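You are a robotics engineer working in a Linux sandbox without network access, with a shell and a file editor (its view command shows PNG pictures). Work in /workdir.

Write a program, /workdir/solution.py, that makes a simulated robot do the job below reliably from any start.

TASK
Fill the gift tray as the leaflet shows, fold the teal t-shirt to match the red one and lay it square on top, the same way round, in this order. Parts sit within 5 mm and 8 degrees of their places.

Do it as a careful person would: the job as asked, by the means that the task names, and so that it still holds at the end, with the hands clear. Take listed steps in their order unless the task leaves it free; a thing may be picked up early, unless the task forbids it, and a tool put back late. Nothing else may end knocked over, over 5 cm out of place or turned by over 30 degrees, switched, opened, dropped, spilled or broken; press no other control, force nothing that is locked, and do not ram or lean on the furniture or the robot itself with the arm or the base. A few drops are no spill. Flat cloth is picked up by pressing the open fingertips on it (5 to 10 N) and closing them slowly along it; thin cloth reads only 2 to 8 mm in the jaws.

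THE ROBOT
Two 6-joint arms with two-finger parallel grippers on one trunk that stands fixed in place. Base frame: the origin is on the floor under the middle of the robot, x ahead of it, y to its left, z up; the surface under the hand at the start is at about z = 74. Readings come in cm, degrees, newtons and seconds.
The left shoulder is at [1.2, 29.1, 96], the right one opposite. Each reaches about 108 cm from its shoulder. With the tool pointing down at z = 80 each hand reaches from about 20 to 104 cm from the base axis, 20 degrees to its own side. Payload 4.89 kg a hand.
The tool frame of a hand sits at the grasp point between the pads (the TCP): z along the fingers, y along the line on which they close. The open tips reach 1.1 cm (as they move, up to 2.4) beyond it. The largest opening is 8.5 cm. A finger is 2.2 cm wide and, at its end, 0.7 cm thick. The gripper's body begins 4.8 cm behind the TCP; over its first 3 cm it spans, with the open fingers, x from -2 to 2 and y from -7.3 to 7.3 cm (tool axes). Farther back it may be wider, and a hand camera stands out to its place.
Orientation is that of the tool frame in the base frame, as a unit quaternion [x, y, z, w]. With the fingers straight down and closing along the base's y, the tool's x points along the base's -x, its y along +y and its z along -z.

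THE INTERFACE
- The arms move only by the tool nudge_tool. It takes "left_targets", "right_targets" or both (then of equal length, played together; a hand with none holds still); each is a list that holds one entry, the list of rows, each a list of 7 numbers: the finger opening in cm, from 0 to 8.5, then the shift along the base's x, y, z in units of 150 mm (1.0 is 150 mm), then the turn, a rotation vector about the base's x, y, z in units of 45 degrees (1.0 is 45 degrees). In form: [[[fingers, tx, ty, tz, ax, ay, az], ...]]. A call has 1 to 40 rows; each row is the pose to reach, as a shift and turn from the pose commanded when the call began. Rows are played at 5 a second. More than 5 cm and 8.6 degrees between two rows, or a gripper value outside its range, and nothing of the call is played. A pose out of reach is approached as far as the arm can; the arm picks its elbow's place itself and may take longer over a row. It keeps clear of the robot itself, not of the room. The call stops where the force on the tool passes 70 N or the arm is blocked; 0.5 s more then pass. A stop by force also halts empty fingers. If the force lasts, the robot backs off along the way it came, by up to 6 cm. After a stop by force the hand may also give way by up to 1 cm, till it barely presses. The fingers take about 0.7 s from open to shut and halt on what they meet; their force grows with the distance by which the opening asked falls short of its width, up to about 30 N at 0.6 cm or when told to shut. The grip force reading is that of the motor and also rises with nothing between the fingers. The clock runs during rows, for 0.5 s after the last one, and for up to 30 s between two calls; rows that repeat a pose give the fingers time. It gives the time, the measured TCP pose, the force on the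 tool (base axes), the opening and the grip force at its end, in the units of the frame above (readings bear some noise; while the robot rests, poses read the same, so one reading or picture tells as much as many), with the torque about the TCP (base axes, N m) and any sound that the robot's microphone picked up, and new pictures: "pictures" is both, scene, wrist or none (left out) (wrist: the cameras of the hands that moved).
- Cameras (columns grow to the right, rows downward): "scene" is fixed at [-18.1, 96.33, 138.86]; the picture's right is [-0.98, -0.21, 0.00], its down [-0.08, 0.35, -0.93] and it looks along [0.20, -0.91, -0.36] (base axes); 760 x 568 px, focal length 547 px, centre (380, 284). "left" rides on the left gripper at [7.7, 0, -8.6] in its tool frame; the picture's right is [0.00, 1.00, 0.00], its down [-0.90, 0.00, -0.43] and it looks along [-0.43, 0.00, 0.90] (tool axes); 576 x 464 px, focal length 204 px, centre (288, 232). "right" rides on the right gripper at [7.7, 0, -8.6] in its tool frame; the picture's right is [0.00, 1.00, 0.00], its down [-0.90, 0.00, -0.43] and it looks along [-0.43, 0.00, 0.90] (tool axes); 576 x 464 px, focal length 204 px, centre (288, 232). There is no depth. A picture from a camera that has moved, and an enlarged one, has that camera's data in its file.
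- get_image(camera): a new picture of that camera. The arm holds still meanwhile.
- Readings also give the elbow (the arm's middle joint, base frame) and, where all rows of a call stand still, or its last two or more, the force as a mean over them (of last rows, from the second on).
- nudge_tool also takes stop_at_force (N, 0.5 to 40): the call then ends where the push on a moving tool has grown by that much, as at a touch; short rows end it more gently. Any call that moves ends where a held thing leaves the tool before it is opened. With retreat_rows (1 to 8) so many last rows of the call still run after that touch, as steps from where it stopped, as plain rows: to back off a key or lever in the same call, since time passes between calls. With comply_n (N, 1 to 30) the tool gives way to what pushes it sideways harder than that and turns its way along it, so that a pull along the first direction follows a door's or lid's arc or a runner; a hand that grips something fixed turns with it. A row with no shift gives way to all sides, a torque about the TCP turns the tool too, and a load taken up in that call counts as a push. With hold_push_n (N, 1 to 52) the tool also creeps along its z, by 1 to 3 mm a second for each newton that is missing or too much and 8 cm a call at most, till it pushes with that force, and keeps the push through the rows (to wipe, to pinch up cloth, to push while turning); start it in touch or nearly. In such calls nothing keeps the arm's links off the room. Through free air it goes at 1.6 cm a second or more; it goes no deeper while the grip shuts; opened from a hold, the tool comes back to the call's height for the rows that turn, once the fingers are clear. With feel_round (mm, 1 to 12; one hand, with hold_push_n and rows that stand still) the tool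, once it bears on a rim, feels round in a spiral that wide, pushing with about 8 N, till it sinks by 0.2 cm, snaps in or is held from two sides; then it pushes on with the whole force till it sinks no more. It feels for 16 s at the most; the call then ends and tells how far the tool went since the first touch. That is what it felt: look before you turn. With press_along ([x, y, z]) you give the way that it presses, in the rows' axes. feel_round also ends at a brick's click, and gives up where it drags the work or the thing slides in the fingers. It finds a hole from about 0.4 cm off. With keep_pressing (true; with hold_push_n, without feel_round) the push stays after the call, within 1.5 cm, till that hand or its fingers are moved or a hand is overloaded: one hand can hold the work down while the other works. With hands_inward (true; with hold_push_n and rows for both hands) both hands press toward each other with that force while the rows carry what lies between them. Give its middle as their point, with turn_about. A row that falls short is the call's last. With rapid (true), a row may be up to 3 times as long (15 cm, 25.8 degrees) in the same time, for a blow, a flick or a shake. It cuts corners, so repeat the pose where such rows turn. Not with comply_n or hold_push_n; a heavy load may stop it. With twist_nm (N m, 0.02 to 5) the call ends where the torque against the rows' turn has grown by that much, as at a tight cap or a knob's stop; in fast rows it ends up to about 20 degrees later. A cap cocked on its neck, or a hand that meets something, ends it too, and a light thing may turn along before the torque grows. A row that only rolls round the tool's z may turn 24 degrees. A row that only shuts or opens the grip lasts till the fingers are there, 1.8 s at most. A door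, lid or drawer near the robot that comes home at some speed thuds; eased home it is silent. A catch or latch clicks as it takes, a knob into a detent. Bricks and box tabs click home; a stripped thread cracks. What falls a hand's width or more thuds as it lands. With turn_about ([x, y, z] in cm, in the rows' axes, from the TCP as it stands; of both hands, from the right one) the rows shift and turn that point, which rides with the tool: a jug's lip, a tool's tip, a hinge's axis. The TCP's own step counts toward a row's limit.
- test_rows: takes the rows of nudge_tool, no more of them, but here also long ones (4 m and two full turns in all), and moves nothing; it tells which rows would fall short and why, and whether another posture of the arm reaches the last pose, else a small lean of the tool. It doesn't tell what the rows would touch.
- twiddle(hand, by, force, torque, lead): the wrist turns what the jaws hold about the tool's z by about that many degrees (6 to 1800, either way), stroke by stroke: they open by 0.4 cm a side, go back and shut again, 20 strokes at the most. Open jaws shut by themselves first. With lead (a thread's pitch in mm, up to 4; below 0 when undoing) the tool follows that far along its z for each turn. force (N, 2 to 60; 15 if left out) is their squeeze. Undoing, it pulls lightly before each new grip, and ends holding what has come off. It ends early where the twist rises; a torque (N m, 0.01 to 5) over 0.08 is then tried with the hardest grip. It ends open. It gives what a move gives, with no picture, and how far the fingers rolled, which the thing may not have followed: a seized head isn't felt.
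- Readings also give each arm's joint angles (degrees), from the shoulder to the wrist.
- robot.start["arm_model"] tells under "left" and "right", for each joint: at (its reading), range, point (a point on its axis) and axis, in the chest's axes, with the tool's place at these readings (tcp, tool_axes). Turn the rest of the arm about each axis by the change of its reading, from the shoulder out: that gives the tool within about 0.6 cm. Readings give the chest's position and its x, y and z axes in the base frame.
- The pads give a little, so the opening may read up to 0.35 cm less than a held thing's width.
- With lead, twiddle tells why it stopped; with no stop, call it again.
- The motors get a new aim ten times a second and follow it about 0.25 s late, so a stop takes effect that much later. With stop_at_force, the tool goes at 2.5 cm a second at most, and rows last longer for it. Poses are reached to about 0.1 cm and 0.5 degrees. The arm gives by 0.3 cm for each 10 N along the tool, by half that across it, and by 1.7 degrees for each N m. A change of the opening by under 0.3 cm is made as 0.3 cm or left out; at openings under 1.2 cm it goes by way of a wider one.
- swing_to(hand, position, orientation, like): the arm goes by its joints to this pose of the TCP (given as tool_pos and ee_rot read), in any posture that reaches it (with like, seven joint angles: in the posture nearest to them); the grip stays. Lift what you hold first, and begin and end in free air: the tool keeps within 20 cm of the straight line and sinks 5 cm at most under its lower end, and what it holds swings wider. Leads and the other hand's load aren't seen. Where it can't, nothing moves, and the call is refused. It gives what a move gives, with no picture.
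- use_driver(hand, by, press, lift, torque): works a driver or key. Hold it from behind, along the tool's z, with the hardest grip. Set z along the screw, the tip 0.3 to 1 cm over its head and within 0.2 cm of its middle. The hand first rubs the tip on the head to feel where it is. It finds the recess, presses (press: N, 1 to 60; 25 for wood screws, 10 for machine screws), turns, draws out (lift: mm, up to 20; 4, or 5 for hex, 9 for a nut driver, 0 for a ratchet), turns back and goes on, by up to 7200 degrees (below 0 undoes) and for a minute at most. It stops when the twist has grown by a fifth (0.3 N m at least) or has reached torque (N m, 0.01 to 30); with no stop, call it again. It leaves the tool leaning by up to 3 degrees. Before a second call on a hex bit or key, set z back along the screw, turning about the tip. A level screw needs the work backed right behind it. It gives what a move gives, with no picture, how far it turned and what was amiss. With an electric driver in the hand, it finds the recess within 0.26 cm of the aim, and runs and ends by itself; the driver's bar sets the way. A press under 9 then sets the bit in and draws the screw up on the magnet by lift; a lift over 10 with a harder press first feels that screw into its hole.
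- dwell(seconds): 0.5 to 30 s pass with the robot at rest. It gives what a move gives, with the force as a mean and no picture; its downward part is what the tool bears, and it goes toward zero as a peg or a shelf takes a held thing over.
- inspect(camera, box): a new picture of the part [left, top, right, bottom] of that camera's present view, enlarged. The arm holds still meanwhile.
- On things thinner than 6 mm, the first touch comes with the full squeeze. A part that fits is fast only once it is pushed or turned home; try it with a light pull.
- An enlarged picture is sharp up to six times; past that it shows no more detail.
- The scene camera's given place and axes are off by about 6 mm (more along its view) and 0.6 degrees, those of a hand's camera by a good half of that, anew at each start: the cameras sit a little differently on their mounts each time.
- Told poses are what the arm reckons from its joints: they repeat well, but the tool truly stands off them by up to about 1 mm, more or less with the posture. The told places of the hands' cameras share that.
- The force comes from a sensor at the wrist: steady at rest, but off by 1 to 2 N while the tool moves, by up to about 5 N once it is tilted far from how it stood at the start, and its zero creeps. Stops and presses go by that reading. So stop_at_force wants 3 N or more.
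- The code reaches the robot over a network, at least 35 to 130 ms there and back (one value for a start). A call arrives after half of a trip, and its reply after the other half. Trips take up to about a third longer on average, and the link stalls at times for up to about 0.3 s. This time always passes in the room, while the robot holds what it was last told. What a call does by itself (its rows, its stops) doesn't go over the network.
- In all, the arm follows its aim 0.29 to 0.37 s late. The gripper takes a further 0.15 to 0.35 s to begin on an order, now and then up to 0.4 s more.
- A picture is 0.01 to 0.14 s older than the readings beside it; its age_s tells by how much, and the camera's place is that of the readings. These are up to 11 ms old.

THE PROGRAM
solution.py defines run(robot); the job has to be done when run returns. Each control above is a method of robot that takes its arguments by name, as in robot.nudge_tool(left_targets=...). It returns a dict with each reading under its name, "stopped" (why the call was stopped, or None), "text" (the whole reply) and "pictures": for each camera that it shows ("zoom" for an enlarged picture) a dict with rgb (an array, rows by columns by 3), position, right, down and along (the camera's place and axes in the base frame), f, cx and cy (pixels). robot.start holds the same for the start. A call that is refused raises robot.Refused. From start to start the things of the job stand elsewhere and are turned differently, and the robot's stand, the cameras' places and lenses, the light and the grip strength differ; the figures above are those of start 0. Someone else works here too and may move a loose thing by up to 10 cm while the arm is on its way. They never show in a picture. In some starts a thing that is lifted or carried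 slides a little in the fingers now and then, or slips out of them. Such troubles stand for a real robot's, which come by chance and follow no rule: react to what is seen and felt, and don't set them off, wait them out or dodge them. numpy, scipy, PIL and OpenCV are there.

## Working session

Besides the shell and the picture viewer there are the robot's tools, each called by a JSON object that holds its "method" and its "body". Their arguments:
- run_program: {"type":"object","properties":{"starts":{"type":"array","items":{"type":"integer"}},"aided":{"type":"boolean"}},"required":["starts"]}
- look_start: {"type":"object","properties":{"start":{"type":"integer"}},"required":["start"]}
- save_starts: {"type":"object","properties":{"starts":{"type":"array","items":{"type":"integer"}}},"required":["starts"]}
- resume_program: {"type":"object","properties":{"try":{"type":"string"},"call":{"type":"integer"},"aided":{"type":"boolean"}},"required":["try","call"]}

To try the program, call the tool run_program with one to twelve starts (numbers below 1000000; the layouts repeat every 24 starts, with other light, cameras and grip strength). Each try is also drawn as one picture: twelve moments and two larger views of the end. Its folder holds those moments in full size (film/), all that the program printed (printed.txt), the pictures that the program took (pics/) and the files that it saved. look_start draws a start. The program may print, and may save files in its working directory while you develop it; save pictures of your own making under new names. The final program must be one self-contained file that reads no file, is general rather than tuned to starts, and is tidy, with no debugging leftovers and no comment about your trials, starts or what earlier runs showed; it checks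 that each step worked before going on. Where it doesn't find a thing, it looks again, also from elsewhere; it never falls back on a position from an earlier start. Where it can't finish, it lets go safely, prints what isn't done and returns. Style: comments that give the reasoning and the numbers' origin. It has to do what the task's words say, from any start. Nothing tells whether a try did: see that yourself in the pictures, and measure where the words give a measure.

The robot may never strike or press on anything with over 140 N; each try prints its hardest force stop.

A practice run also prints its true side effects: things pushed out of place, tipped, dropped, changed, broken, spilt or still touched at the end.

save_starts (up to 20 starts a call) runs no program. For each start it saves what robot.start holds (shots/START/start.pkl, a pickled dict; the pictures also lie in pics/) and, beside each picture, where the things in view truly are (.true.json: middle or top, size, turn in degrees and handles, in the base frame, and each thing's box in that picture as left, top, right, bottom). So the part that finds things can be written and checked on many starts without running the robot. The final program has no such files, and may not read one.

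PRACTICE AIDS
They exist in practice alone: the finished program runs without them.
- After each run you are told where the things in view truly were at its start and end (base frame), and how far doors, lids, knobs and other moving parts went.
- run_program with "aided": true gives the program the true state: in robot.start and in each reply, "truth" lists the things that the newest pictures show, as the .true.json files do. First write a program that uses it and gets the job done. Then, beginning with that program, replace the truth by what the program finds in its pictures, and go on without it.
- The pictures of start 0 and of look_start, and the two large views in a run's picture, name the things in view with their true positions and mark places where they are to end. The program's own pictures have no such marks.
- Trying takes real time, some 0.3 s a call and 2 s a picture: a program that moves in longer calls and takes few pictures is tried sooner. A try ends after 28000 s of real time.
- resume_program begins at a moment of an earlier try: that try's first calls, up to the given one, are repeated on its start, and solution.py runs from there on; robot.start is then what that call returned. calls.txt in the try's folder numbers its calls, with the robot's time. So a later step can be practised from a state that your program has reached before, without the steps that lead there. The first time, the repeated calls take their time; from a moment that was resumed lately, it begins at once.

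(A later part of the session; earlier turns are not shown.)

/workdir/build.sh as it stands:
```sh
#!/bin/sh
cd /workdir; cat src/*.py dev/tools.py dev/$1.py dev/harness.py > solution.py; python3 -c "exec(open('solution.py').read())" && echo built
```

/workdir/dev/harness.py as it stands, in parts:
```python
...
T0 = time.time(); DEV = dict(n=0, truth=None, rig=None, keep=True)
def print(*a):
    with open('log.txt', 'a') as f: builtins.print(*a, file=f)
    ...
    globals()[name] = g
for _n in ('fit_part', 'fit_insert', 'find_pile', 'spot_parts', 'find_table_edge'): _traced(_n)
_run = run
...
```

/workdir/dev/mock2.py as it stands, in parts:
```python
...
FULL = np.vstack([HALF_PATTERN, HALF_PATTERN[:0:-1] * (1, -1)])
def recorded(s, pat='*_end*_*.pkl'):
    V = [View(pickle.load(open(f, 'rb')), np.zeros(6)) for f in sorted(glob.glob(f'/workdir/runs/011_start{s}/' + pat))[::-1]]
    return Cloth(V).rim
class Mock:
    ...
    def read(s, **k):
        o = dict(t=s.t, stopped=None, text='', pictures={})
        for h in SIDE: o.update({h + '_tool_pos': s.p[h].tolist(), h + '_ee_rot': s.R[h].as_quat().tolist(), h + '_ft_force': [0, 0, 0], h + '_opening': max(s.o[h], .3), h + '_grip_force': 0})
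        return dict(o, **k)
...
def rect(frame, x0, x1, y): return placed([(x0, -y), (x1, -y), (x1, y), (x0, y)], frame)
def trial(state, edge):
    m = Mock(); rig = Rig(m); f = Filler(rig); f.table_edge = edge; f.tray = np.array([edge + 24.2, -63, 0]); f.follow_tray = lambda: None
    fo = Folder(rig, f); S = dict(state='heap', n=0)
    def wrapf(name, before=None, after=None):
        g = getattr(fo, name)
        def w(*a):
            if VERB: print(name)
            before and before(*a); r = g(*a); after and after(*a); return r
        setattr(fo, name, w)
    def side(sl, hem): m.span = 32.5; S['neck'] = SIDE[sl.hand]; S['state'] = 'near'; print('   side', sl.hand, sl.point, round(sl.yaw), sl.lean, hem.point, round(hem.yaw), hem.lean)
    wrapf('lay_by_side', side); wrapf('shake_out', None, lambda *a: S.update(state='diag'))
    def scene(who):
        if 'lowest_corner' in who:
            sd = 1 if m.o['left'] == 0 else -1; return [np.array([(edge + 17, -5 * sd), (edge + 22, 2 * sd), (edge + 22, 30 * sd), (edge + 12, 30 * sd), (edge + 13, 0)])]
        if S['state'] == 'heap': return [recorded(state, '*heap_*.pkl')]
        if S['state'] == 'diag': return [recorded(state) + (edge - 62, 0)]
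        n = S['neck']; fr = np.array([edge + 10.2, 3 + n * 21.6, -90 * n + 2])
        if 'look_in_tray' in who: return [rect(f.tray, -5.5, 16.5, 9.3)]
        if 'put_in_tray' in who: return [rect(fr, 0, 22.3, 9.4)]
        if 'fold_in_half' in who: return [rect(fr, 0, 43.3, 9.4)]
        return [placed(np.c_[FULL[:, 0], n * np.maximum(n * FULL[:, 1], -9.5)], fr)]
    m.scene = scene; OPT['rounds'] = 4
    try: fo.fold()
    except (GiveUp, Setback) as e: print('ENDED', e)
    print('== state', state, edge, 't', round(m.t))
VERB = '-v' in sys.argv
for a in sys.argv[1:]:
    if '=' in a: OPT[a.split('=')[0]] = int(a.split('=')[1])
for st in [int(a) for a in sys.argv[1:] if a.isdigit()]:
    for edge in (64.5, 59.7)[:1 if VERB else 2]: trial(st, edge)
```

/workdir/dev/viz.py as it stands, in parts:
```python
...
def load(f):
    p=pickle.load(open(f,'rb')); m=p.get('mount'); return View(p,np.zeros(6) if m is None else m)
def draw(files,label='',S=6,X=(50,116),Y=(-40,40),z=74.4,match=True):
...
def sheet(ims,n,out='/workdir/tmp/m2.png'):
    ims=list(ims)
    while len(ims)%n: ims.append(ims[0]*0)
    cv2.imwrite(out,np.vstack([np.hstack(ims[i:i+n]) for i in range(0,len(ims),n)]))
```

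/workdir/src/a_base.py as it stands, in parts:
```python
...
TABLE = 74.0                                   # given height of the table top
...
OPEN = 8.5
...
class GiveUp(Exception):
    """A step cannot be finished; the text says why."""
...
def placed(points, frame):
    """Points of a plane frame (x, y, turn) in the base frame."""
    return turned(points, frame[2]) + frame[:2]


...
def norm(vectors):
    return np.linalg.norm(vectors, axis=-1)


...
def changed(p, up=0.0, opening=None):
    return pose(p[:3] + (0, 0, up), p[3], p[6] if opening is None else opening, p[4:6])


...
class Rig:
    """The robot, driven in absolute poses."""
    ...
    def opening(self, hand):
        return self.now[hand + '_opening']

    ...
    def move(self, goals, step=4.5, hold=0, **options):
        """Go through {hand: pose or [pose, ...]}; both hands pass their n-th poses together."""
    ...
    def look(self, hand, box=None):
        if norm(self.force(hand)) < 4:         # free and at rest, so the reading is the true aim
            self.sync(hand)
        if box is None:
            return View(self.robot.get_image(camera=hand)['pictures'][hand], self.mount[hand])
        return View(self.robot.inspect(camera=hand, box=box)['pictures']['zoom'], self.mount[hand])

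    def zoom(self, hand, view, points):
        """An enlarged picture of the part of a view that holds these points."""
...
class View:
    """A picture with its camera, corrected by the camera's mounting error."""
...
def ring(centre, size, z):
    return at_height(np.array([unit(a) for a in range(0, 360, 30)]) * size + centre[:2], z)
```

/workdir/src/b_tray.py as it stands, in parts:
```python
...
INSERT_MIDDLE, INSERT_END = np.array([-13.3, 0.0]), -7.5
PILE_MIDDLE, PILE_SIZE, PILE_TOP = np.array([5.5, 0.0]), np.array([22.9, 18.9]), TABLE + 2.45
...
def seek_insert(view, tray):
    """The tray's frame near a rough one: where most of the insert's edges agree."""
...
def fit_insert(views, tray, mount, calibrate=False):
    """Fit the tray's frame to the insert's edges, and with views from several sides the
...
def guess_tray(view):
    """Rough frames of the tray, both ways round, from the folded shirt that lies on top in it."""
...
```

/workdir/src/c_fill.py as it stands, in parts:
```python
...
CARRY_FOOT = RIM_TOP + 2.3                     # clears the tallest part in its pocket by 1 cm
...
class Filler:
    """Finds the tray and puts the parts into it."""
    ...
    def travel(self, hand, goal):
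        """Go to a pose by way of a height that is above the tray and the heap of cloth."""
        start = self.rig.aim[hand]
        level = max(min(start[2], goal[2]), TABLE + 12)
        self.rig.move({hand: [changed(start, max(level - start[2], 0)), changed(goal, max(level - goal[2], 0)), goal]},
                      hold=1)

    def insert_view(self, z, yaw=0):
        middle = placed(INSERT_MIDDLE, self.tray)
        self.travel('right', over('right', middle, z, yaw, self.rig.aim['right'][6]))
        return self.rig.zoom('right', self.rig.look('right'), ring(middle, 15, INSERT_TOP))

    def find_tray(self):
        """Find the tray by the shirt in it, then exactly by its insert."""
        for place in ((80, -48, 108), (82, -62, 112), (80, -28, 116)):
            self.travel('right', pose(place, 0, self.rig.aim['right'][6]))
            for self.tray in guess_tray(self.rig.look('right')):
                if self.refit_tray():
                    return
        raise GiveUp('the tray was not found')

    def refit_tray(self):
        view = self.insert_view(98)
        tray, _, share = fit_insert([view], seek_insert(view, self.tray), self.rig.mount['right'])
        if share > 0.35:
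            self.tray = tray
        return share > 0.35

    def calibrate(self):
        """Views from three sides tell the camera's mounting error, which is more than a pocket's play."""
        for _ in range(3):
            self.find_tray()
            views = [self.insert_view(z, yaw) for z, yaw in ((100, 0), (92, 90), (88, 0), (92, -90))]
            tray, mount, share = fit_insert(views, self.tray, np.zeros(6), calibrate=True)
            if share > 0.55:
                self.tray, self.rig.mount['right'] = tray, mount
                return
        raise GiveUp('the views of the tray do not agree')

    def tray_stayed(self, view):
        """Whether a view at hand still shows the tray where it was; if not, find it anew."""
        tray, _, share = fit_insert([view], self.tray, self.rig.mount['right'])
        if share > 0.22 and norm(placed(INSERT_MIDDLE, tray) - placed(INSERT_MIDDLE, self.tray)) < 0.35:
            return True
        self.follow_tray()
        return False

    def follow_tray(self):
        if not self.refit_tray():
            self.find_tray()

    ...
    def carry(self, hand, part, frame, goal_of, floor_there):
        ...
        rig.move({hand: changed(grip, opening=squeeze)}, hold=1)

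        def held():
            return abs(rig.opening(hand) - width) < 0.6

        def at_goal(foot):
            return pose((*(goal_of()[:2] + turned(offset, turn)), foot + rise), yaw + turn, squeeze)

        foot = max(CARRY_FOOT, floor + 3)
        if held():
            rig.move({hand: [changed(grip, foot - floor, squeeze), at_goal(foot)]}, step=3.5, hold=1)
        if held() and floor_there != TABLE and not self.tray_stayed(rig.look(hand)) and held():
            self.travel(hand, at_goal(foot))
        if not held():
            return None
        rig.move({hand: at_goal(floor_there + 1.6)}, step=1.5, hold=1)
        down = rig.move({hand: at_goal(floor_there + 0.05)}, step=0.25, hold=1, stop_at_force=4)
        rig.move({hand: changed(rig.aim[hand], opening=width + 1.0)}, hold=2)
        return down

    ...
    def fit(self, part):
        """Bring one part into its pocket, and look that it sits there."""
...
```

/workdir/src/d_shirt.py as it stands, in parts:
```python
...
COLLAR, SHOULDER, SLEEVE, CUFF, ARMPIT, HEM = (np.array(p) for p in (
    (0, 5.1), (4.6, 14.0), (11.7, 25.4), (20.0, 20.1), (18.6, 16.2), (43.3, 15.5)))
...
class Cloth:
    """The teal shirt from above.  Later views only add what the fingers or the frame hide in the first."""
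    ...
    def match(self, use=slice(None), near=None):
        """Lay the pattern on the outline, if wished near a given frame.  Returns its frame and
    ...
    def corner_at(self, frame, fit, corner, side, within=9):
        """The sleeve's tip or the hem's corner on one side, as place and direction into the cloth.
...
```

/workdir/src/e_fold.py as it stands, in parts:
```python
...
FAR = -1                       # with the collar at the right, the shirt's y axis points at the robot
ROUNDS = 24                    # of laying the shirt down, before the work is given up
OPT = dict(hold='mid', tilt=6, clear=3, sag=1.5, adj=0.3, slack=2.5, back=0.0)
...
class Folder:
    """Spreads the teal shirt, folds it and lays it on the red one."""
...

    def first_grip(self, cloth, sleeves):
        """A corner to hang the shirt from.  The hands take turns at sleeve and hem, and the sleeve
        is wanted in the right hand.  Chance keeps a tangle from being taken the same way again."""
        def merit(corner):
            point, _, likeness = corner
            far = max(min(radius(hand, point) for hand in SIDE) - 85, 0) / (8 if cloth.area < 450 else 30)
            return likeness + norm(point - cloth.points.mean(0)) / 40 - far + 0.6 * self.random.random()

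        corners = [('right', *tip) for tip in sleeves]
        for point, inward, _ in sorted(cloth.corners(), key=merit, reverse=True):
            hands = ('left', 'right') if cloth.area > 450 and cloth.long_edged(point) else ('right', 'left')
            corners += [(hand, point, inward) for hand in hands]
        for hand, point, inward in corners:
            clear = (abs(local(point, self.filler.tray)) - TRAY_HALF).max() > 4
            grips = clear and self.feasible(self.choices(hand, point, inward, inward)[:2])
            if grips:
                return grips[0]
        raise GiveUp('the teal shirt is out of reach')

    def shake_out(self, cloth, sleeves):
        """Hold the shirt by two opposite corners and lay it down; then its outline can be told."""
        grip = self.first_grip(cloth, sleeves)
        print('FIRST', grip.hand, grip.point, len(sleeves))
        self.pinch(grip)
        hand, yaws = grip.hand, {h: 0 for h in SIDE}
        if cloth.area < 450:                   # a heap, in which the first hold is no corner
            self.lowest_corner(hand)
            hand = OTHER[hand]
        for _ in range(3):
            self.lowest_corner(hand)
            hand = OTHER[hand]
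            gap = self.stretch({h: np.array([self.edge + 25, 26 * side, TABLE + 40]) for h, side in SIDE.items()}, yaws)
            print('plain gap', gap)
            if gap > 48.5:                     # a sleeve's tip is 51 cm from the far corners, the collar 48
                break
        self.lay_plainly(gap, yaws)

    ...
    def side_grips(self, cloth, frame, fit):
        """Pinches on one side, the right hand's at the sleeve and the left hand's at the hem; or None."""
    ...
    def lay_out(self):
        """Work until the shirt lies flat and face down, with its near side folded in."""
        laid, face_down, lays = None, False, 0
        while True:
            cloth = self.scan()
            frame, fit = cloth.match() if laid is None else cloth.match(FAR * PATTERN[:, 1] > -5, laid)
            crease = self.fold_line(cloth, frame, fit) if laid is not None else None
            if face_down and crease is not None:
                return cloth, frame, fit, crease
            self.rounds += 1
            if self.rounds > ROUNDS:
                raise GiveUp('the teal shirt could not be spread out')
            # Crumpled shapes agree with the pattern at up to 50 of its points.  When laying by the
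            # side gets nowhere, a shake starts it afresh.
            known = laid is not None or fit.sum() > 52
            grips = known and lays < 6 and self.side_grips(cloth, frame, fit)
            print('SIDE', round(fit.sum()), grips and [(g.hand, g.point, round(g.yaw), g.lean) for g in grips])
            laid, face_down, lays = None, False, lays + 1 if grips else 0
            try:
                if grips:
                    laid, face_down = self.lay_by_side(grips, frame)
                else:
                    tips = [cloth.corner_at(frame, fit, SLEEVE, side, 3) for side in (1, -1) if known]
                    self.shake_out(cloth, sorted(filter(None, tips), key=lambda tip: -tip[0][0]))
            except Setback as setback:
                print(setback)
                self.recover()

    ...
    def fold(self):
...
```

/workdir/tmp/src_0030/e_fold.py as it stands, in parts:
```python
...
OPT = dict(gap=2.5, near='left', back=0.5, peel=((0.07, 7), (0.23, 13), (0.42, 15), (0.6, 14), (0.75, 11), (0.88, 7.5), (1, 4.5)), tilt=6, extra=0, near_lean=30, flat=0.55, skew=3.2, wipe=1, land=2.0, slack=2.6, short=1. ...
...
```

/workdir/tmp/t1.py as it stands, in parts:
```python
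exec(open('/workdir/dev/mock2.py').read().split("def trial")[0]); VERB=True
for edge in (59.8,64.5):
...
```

```bash
cd /workdir; python3 - <<'EOF'
def sub(f,a,b):
    s=open(f).read(); assert a in s,(f,a); open(f,'w').write(s.replace(a,b,1))
C='src/c_fill.py'
sub(C,'''            for self.tray in guess_tray(self.rig.look('right')):
                if self.refit_tray():
                    return
''','''            if any(self.refit_tray(guess) for guess in guess_tray(self.rig.look('right'))):
                return
''')
sub(C,'''    def refit_tray(self):
        view = self.insert_view(98)
        tray, _, share = fit_insert([view], seek_insert(view, self.tray), self.rig.mount['right'])
''','''    def refit_tray(self, guess):
        view = self.insert_view(guess, 98)
        tray, _, share = fit_insert([view], seek_insert(view, guess), self.rig.mount['right'])
''')
sub(C,'''    def insert_view(self, z, yaw=0):
        middle = placed(INSERT_MIDDLE, self.tray)''','''    def insert_view(self, tray, z, yaw=0):
        middle = placed(INSERT_MIDDLE, tray)''')
sub(C,"self.insert_view(z, yaw) for","self.insert_view(self.tray, z, yaw) for")
sub(C,"if not self.refit_tray():","if not self.refit_tray(self.tray):")
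sub(C,'''        foot = max(CARRY_FOOT, floor + 3)
        if held():
            rig.move({hand: [changed(grip, foot - floor, squeeze), at_goal(foot)]}, step=3.5, hold=1)
        if held() and floor_there != TABLE and not self.tray_stayed(rig.look(hand)) and held():
            self.travel(hand, at_goal(foot))
        if not held():
            return None
''','''        foot, there = max(CARRY_FOOT, floor + 3), False
        try:
            if held():
                rig.move({hand: [changed(grip, foot - floor, squeeze), at_goal(foot)]}, step=3.5, hold=1)
            if held() and floor_there != TABLE and not self.tray_stayed(rig.look(hand)) and held():
                self.travel(hand, at_goal(foot))
            there = held()
        finally:
            if not there and rig.opening(hand) > width - 0.6:      # held askew, or the tray is lost: put it back
                if norm(rig.aim[hand][:3] - grip[:3]) > 1:
                    self.travel(hand, changed(grip, 1.5, squeeze))
                    rig.move({hand: changed(grip, 0, squeeze)}, step=0.5, stop_at_force=4)
                rig.move({hand: changed(rig.aim[hand], opening=OPEN)}, hold=2)
        if not there:
            return None
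''')
H='dev/harness.py'
sub(H,"'find_pile', ","")
M='dev/mock2.py'
s=open(M).read(); s=s[:s.index('def trial')]+'''def trial(state, edge):
    m = Mock(); rig = Rig(m); f = Filler(rig); f.table_edge = edge; f.tray = np.array([edge + 24.2, -63, 0]); f.follow_tray = lambda: None
    fo = Folder(rig, f); S = dict(state='heap', n=0)
    def wrapf(name, before=None, after=None):
        g = getattr(fo, name)
        def w(*a):
            if VERB: print(name)
            before and before(*a); r = g(*a); after and after(*a); return r
        setattr(fo, name, w)
    def side(grips, frame): m.span = 35.5; S['state'] = 'near'
    wrapf('lay_by_side', side); wrapf('shake_out', lambda *a: setattr(m, 'span', 52), lambda *a: S.update(state='diag'))
    def scene(who):
        if 'lowest_corner' in who:
            sd = 1 if m.o['left'] == 0 else -1; d = 22 * SHORT * (m.p['left' if sd > 0 else 'right'][2] > 90)
            return [np.array([(edge + 17, (d - 5) * sd), (edge + 22, (2 + d) * sd), (edge + 22, 30 * sd), (edge + 12, 30 * sd), (edge + 13, d * sd)])]
        if S['state'] == 'heap': return [recorded(state, '*heap_*.pkl')]
        if S['state'] == 'diag': return [recorded(state) + (edge - 62, 0)]
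        fr = np.array([edge + 10.2, 3 - 21.6, 92])
        if 'check_pile' in who or 'clear_tray' in who: return [rect(f.tray, -5.5, 16.5, 9.3)]
        if 'put_in_tray' in who: return [rect(fr + (0, 15, 0), 0, 22.3, 9.4)]
        if 'fold_in_half' in who: return [rect(fr, 0, 43.3, 9.4)]
        return [placed(np.c_[FULL[:, 0], np.minimum(FULL[:, 1], 9.5)], fr)]
    m.scene = scene
    try: fo.fold()
    except (GiveUp, Setback) as e: print('ENDED', e)
    print('== state', state, edge, 't', round(m.t))
VERB = '-v' in sys.argv; SHORT = '-s' in sys.argv; ROUNDS = 4
for a in sys.argv[1:]:
    if '=' in a: OPT[a.split('=')[0]] = eval(a.split('=')[1])
for st in [int(a) for a in sys.argv[1:] if a.isdigit()]:
    for edge in (64.5, 59.7)[:1 if VERB else 2]: trial(st, edge)
'''
open(M,'w').write(s)
EOF
cat > dev/tools.py <<'EOF'


def peek(folder, view):
    folder.rig.zoom('right', view, ring(placed(PILE_MIDDLE, folder.filler.tray), 16, PILE_TOP))
_scan = Folder.scan
def scan(self, *a):
    c = _scan(self, *a); print('SCAN area', c.area, [(t['own_corners'], t['neck'], t['lies_open'], t['top_z']) for t in DEV['truth'] or [] if t['name'] == 'teal t-shirt'])
    return c
Folder.scan = scan
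def _limited(name):
    f = getattr(Folder, name)
    def g(self, *a):
        if time.time() - T0 > OPT.get('limit', 4000) and name != 'side_grips': raise GiveUp('dev time limit')
        if name in VARY: VARY[name](self)
        return f(self, *a)
    setattr(Folder, name, g)
VARY = {}
for _n in ('lay_by_side', 'shake_out', 'side_grips'): _limited(_n)
_fill = Filler.fill
def fill(f): _fill(f); print('FILLED', f.tray.tolist(), f.table_edge, f.rig.mount['right'].tolist())
Filler.fill = fill
_main = run
EOF
cat > dev/p7.py <<'EOF'
def run(robot):
    rng = np.random.default_rng(int(abs(sum(robot.start['right_tool_pos'])) * 100)); pick = lambda *a: a[rng.integers(len(a))]
    def vary(f):
        if rng.random() < .25: OPT.update(hold='tip', tilt=6.5, clear=pick(1, 4), slack=3, sag=1.7, adj=0.0)
        else: OPT.update(hold='mid', tilt=pick(2, 7), clear=pick(1, 6), slack=pick(1.5, 3), sag=1.5, adj=0.3)
    VARY['side_grips'] = vary
    _main(robot); print('END')
EOF
python3 dev/mock2.py 0 4 9 clear=6 2>&1 | cut -c1-220 | head -70
```

```text
SIDE 35 False
FIRST right [ 84.2 -17.9] 0
plain gap 53.181039011665334
far tip [105.5 -18.7]
SIDE 81 None
FIRST right [69.8 18.6] 1
plain gap 53.17321859871308
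far tip [98.8  8.6]
SIDE 81 None
FIRST right [69.8 18.6] 1
plain gap 53.17321859871308
far tip [98.8  8.6]
SIDE 81 None
FIRST right [69.8 18.6] 1
plain gap 53.17321859871308
far tip [98.8  8.6]
ENDED the teal shirt could not be spread out
== state 0 64.5 t 163
SIDE 34 False
FIRST right [86.  -8.5] 0
plain gap 53.181058521896446
far tip [105.4 -18.6]
SIDE 80 None
FIRST right [65.  18.5] 1
plain gap 53.18477588340012
far tip [93.9  8.7]
SIDE 80 None
FIRST right [65.  18.5] 1
plain gap 53.18477588340012
far tip [93.9  8.7]
SIDE 80 None
FIRST right [65.  18.5] 1
plain gap 53.18477588340012
far tip [93.9  8.7]
ENDED the teal shirt could not be spread out
== state 0 59.7 t 162
SIDE 33 False
FIRST right [ 86.2 -20.7] 0
plain gap 53.181039011665334
far tip [106.7 -26.3]
SIDE 33 False
FIRST right [67.6 19.4] 0
plain gap 53.173218598713085
far tip [88.2  6.7]
SIDE 33 False
FIRST right [ 69.6 -17.2] 0
plain gap 53.17321859871308
far tip [88.2  6.7]
SIDE 33 False
FIRST right [ 70.  -17.8] 0
plain gap 53.17321859871308
far tip [88.2  6.7]
ENDED the teal shirt could not be spread out
== state 4 64.5 t 163
SIDE 33 False
FIRST right [ 86.1 -20.6] 0
plain gap 53.181058521896446
far tip [106.7 -26.4]
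SIDE 33 False
FIRST right [ 65.1 -17.8] 0
plain gap 53.18477588340012
far tip [83.4  6.8]
SIDE 33 False
FIRST right [ 65.1 -17.8] 0
plain gap 53.18477588340012
far tip [83.4  6.8]
SIDE 33 False
FIRST right [ 65.1 -17.8] 0
plain gap 53.18477588340012
far tip [83.4  6.8]
```

```bash
cd /workdir; sed -i 's/return \[recorded(state) + (edge - 62, 0)\]/return [recorded(state) * (1, -1) + (edge - 62, 0)]/' dev/mock2.py; python3 dev/mock2.py 0 clear=6 -s 2>&1 | cut -c1-220 | head -40
cat > dev/decide.py <<'EOF'
import re
exec(open('/workdir/dev/mock2.py').read().split("def trial")[0]); VERB=False
v=open('/workdir/dev/viz.py').read().split('\n'); exec('\n'.join([v[0]]+v[3:]))
run=sys.argv[1]; ims=[]; S=3.4; X=(54,108); Y=(-36,36)
for s in sys.argv[2:]:
    L=open(f'/workdir/runs/{run}_start{s}/log.txt').read().split('\n'); fs=[]; plain=None
    for l in L:
        if l.startswith('FILLED'): edge=float(re.search(r'\] ([\d.]+) \[',l)[1])
        if l.startswith('plain gap'): plain=float(l.split()[-1])
        if '_scan_r' in l: fs.append(f'/workdir/runs/{run}_start{s}/'+l.split()[-1]+'.pkl')
        if l.startswith('SIDE') and plain:
            c=Cloth([load(f) for f in fs[-2:]]); fr,fit=c.match()
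            if fit.sum()>48:
                m=Mock(); rig=Rig(m); f=Filler(rig); f.table_edge=edge; f.tray=np.array([edge+24,-58,0]); fo=Folder(rig,f)
                g=fit.sum()>52 and fo.side_grips(c,fr,fit)
                if not g:
                    tips=[c.corner_at(fr,fit,SLEEVE,side,3) for side in (1,-1) if fit.sum()>52]
                    g=[fo.first_grip(c,sorted(filter(None,tips),key=lambda t:-t[0][0]))]
                im=draw(fs[-2:],f'{s} g{plain:.0f}',S=S,X=X,Y=Y)
                for q in g: cv2.circle(im,(int((Y[1]-q.point[1])*S),int((X[1]-q.point[0])*S)),5,(0,0,255) if q.hand=='right' else (255,0,0),-1)
                ims.append(im)
            plain=None
sheet(ims,7)
EOF
python3 dev/decide.py 018 $(seq 12 23)
```

```text
SIDE 35 False
FIRST right [ 84.2 -17.9] 0
plain gap 52.87819945736886
far tip [105.6 -18.7]
SIDE 81 None
FIRST right [ 69.9 -18.6] 1
plain gap 52.87085153025235
far tip [98.8 -8.7]
SIDE 81 None
FIRST right [ 69.9 -18.6] 1
plain gap 52.87085153025235
far tip [98.8 -8.7]
SIDE 81 None
FIRST right [ 69.9 -18.6] 1
plain gap 52.87085153025235
far tip [98.8 -8.7]
ENDED the teal shirt could not be spread out
== state 0 64.5 t 204
SIDE 34 False
FIRST right [86.  -8.5] 0
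plain gap 52.87820263067124
far tip [105.4 -18.5]
SIDE 80 None
FIRST right [ 65.1 -18.5] 1
plain gap 52.88169544211708
far tip [93.9 -8.5]
SIDE 80 None
FIRST right [ 65.1 -18.5] 1
plain gap 52.88169544211708
far tip [93.9 -8.5]
SIDE 80 None
FIRST right [ 65.1 -18.5] 1
plain gap 52.88169544211708
far tip [93.9 -8.5]
ENDED the teal shirt could not be spread out
== state 0 59.7 t 203
```

View /workdir/tmp/m2.png

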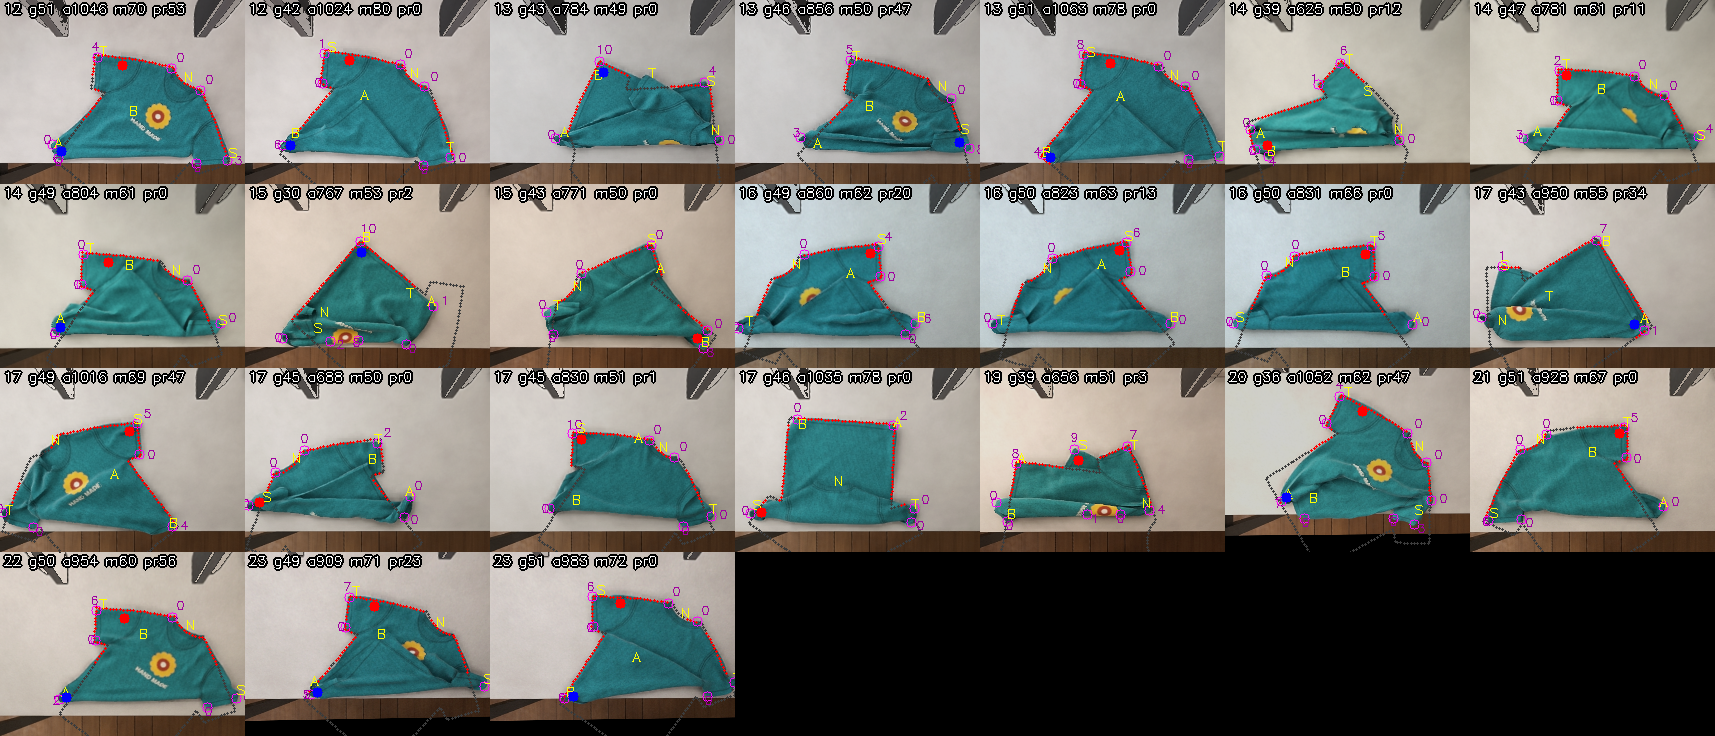

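```bash
cd /workdir; python3 - <<'EOF'
def sub(f,a,b):
    s=open(f).read(); assert a in s,(f,a); open(f,'w').write(s.replace(a,b,1))
E='src/e_fold.py'
sub(E,"def first_grip(self, cloth, sleeves):","def first_grip(self, cloth, frame, fit):")
sub(E,"""        corners = [('right', *tip) for tip in sleeves]
""","""        told = [(hand, cloth.corner_at(frame, fit, corner, side, 3)) for side in (1, -1)
                for hand, corner in (('right', SLEEVE), ('left', HEM)) if fit.sum() > RECOGNISED]
        corners = sorted(((hand, *tip) for hand, tip in told if tip), key=lambda c: -c[1][0])   # far ones lie free
""")
sub(E,"""    def shake_out(self, cloth, sleeves):
        \"\"\"Hold the shirt by two opposite corners and lay it down; then its outline can be told.\"\"\"
        grip = self.first_grip(cloth, sleeves)
        print('FIRST', grip.hand, grip.point, len(sleeves))""","""    def shake_out(self, cloth, grip):
        \"\"\"Hold the shirt by two opposite corners and lay it down; then its outline can be told.\"\"\"
        print('FIRST', grip.hand, grip.point)""")
sub(E,"""                    tips = [cloth.corner_at(frame, fit, SLEEVE, side, 3) for side in (1, -1) if known]
                    self.shake_out(cloth, sorted(filter(None, tips), key=lambda tip: -tip[0][0]))
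""","""                    self.shake_out(cloth, self.first_grip(cloth, frame, fit))
""")
sub(E,"""            # Crumpled shapes agree with the pattern at up to 50 of its points.  When laying by the
            # side gets nowhere, a shake starts it afresh.
            known = laid is not None or fit.sum() > 52
            grips = known and lays < 6""","""            # When laying by the side gets nowhere, a shake starts it afresh.
            grips = (laid is not None or fit.sum() > RECOGNISED) and lays < 6""")
sub(E,"ROUNDS = 24 ","RECOGNISED = 52                # crumpled shapes agree with the pattern at up to 50 of its points\nROUNDS = 24 ")
sub('dev/mock2.py',"return [recorded(state) * (1, -1) + (edge - 62, 0)]","return [Cloth([View(pickle.load(open(f'/workdir/runs/018_start12/{k}_scan_r.pkl','rb')),np.zeros(6)) for k in ('078','079')]).rim + (edge - 59.8, 0)]")
sub('dev/decide.py',"""                    tips=[c.corner_at(fr,fit,SLEEVE,side,3) for side in (1,-1) if fit.sum()>52]
                    g=[fo.first_grip(c,sorted(filter(None,tips),key=lambda t:-t[0][0]))]""","                    g=[fo.first_grip(c,fr,fit)]")
EOF
python3 dev/mock2.py 0 clear=6 2>&1 | cut -c1-250 | head -50;  python3 dev/mock2.py 0 clear=4 "hold='tip'" 2>&1 | grep -E "SHORT|TWIST|==|Err|gap" | cut -c1-250
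```

```text
SIDE 35 False
FIRST right [ 84.2 -17.9]
plain gap 53.181039011665334
far tip [105.5 -18.7]
SIDE 68 [('right', array([92.8, -0.1]), -25, array([ 22.7, -10.5])), ('left', array([67.6, 17.7]), -40, array([0., 0.]))]
gap 35.3 span 31.3 {'right': array([ 8.8, 16.2]), 'left': array([39.9, 13. ])} {'hold': 'mid', 'tilt': 6, 'clear': 6, 'sag': 1.5, 'adj': 0.3, 'slack': 2.5, 'back': 0.0}
print 13
near_fold [ 74.6 -18.5  91.9] hem 1.0 corner 1.0 collar 1.0 [ 0.  -0.4] half 9.8 skew 0.1 0.1 0.3125
far [('right', array([96.3, -5.3]), 77, array([ 7.9, 34.1])), ('left', array([86.3, 23.7]), -88, array([ 0., -0.]))]
box [73.9  3.  92. ] [43.2 18.8] 0.996
box [74.3  7.4 92.7] [22.4 18.8] 0.988
box [74.3  7.4 92.7] [22.4 18.8] 0.988
box [ 75.5 -20.   92.7] [20.3 17.3] 1.002
the fold is not neat
SIDE 99 [('right', array([91.4, -8.6]), 92, array([-0.5, 15. ])), ('left', array([86.3, 23.8]), -88, array([ 0., -0.]))]
gap 35.2 span 32.7 {'right': array([ 9.4, 16.1]), 'left': array([41.9, 12.4])} {'hold': 'mid', 'tilt': 6, 'clear': 6, 'sag': 1.5, 'adj': 0.3, 'slack': 2.5, 'back': 0.0}
print 0
near_fold [ 74.6 -18.5  91.9] hem 1.0 corner 1.0 collar 1.0 [ 0.  -0.4] half 9.8 skew 0.1 0.1 0.3125
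far [('right', array([96.3, -5.3]), 77, array([ 7.9, 34.1])), ('left', array([86.3, 23.7]), -88, array([ 0., -0.]))]
box [73.9  3.  92. ] [43.2 18.8] 0.996
box [74.3  7.4 92.7] [22.4 18.8] 0.988
box [74.3  7.4 92.7] [22.4 18.8] 0.988
box [ 75.5 -20.   92.7] [20.3 17.3] 1.002
the fold is not neat
SIDE 99 [('right', array([91.4, -8.6]), 92, array([-0.5, 15. ])), ('left', array([86.3, 23.8]), -88, array([ 0., -0.]))]
gap 35.2 span 32.7 {'right': array([ 9.4, 16.1]), 'left': array([41.9, 12.4])} {'hold': 'mid', 'tilt': 6, 'clear': 6, 'sag': 1.5, 'adj': 0.3, 'slack': 2.5, 'back': 0.0}
print 0
near_fold [ 74.6 -18.5  91.9] hem 1.0 corner 1.0 collar 1.0 [ 0.  -0.4] half 9.8 skew 0.1 0.1 0.3125
far [('right', array([96.3, -5.3]), 77, array([ 7.9, 34.1])), ('left', array([86.3, 23.7]), -88, array([ 0., -0.]))]
box [73.9  3.  92. ] [43.2 18.8] 0.996
box [74.3  7.4 92.7] [22.4 18.8] 0.988
box [74.3  7.4 92.7] [22.4 18.8] 0.988
box [ 75.5 -20.   92.7] [20.3 17.3] 1.002
the fold is not neat
ENDED the fold is not neat
== state 0 64.5 t 537
SIDE 34 False
FIRST right [86.  -8.5]
plain gap 53.181058521896446
far tip [105.4 -18.6]
SIDE 70 [('right', array([87.7, -0.2]), -40, array([ 7.6, -6.5])), ('left', array([62.9, 17.6]), -40, array([0., 0.]))]
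gap 35.1 span 30.7 {'right': array([ 9.4, 16.5]), 'left': array([39.9, 13. ])} {'hold': 'mid', 'tilt': 6, 'clear': 6, 'sag': 1.5, 'adj': 0.3, 'slack': 2.5, 'back': 0.0}
print 14
near_fold [ 69.9 -18.6  92. ] hem 1.0 corner 1.0 collar 1.0 [ 0.1 -0.4] half 9.8 skew 0.0 0.1 0.125
far [('right', array([91.5, -5.3]), 77, array([ 3.4, 14.6])), ('left', array([81.4, 23.8]), -88, array([ 0., -0.]))]
box [69.2  3.  92. ] [43.2 18.9] 0.996
box [69.5  7.3 92.2] [22.2 18.7] 0.998
box [69.5  7.3 92.2] [22.2 18.7] 0.998
box [ 70.5 -20.   92.8] [20.4 17.2] 0.999
the fold is not neat
plain gap 53.181039011665334
gap 35.6 span 30.0 {'right': array([11.3, 22. ]), 'left': array([39.9, 13. ])} {'hold': 'tip', 'tilt': 6, 'clear': 4, 'sag': 1.5, 'adj': 0.3, 'slack': 2.5, 'back': 0.0}
gap 35.2 span 30.9 {'right': array([12.5, 22.1]), 'left': array([41.9, 12.4])} {'hold': 'tip', 'tilt': 6, 'clear': 4, 'sag': 1.5, 'adj': 0.3, 'slack': 2.5, 'back': 0.0}
gap 35.2 span 30.9 {'right': array([12.5, 22.1]), 'left': array([41.9, 12.4])} {'hold': 'tip', 'tilt': 6, 'clear': 4, 'sag': 1.5, 'adj': 0.3, 'slack': 2.5, 'back': 0.0}
== state 0 64.5 t 542
plain gap 53.181058521896446
gap 35.4 span 29.6 {'right': array([11.8, 22. ]), 'left': array([39.9, 13. ])} {'hold': 'tip', 'tilt': 6, 'clear': 4, 'sag': 1.5, 'adj': 0.3, 'slack': 2.5, 'back': 0.0}
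gap 35.2 span 30.9 {'right': array([12.5, 22.1]), 'left': array([41.9, 12.4])} {'hold': 'tip', 'tilt': 6, 'clear': 4, 'sag': 1.5, 'adj': 0.3, 'slack': 2.5, 'back': 0.0}
gap 35.2 span 30.9 {'right': array([12.5, 22.1]), 'left': array([41.9, 12.4])} {'hold': 'tip', 'tilt': 6, 'clear': 4, 'sag': 1.5, 'adj': 0.3, 'slack': 2.5, 'back': 0.0}
== state 0 59.7 t 534
```

```bash
cd /workdir; ./build.sh p7
```

```text
built
```

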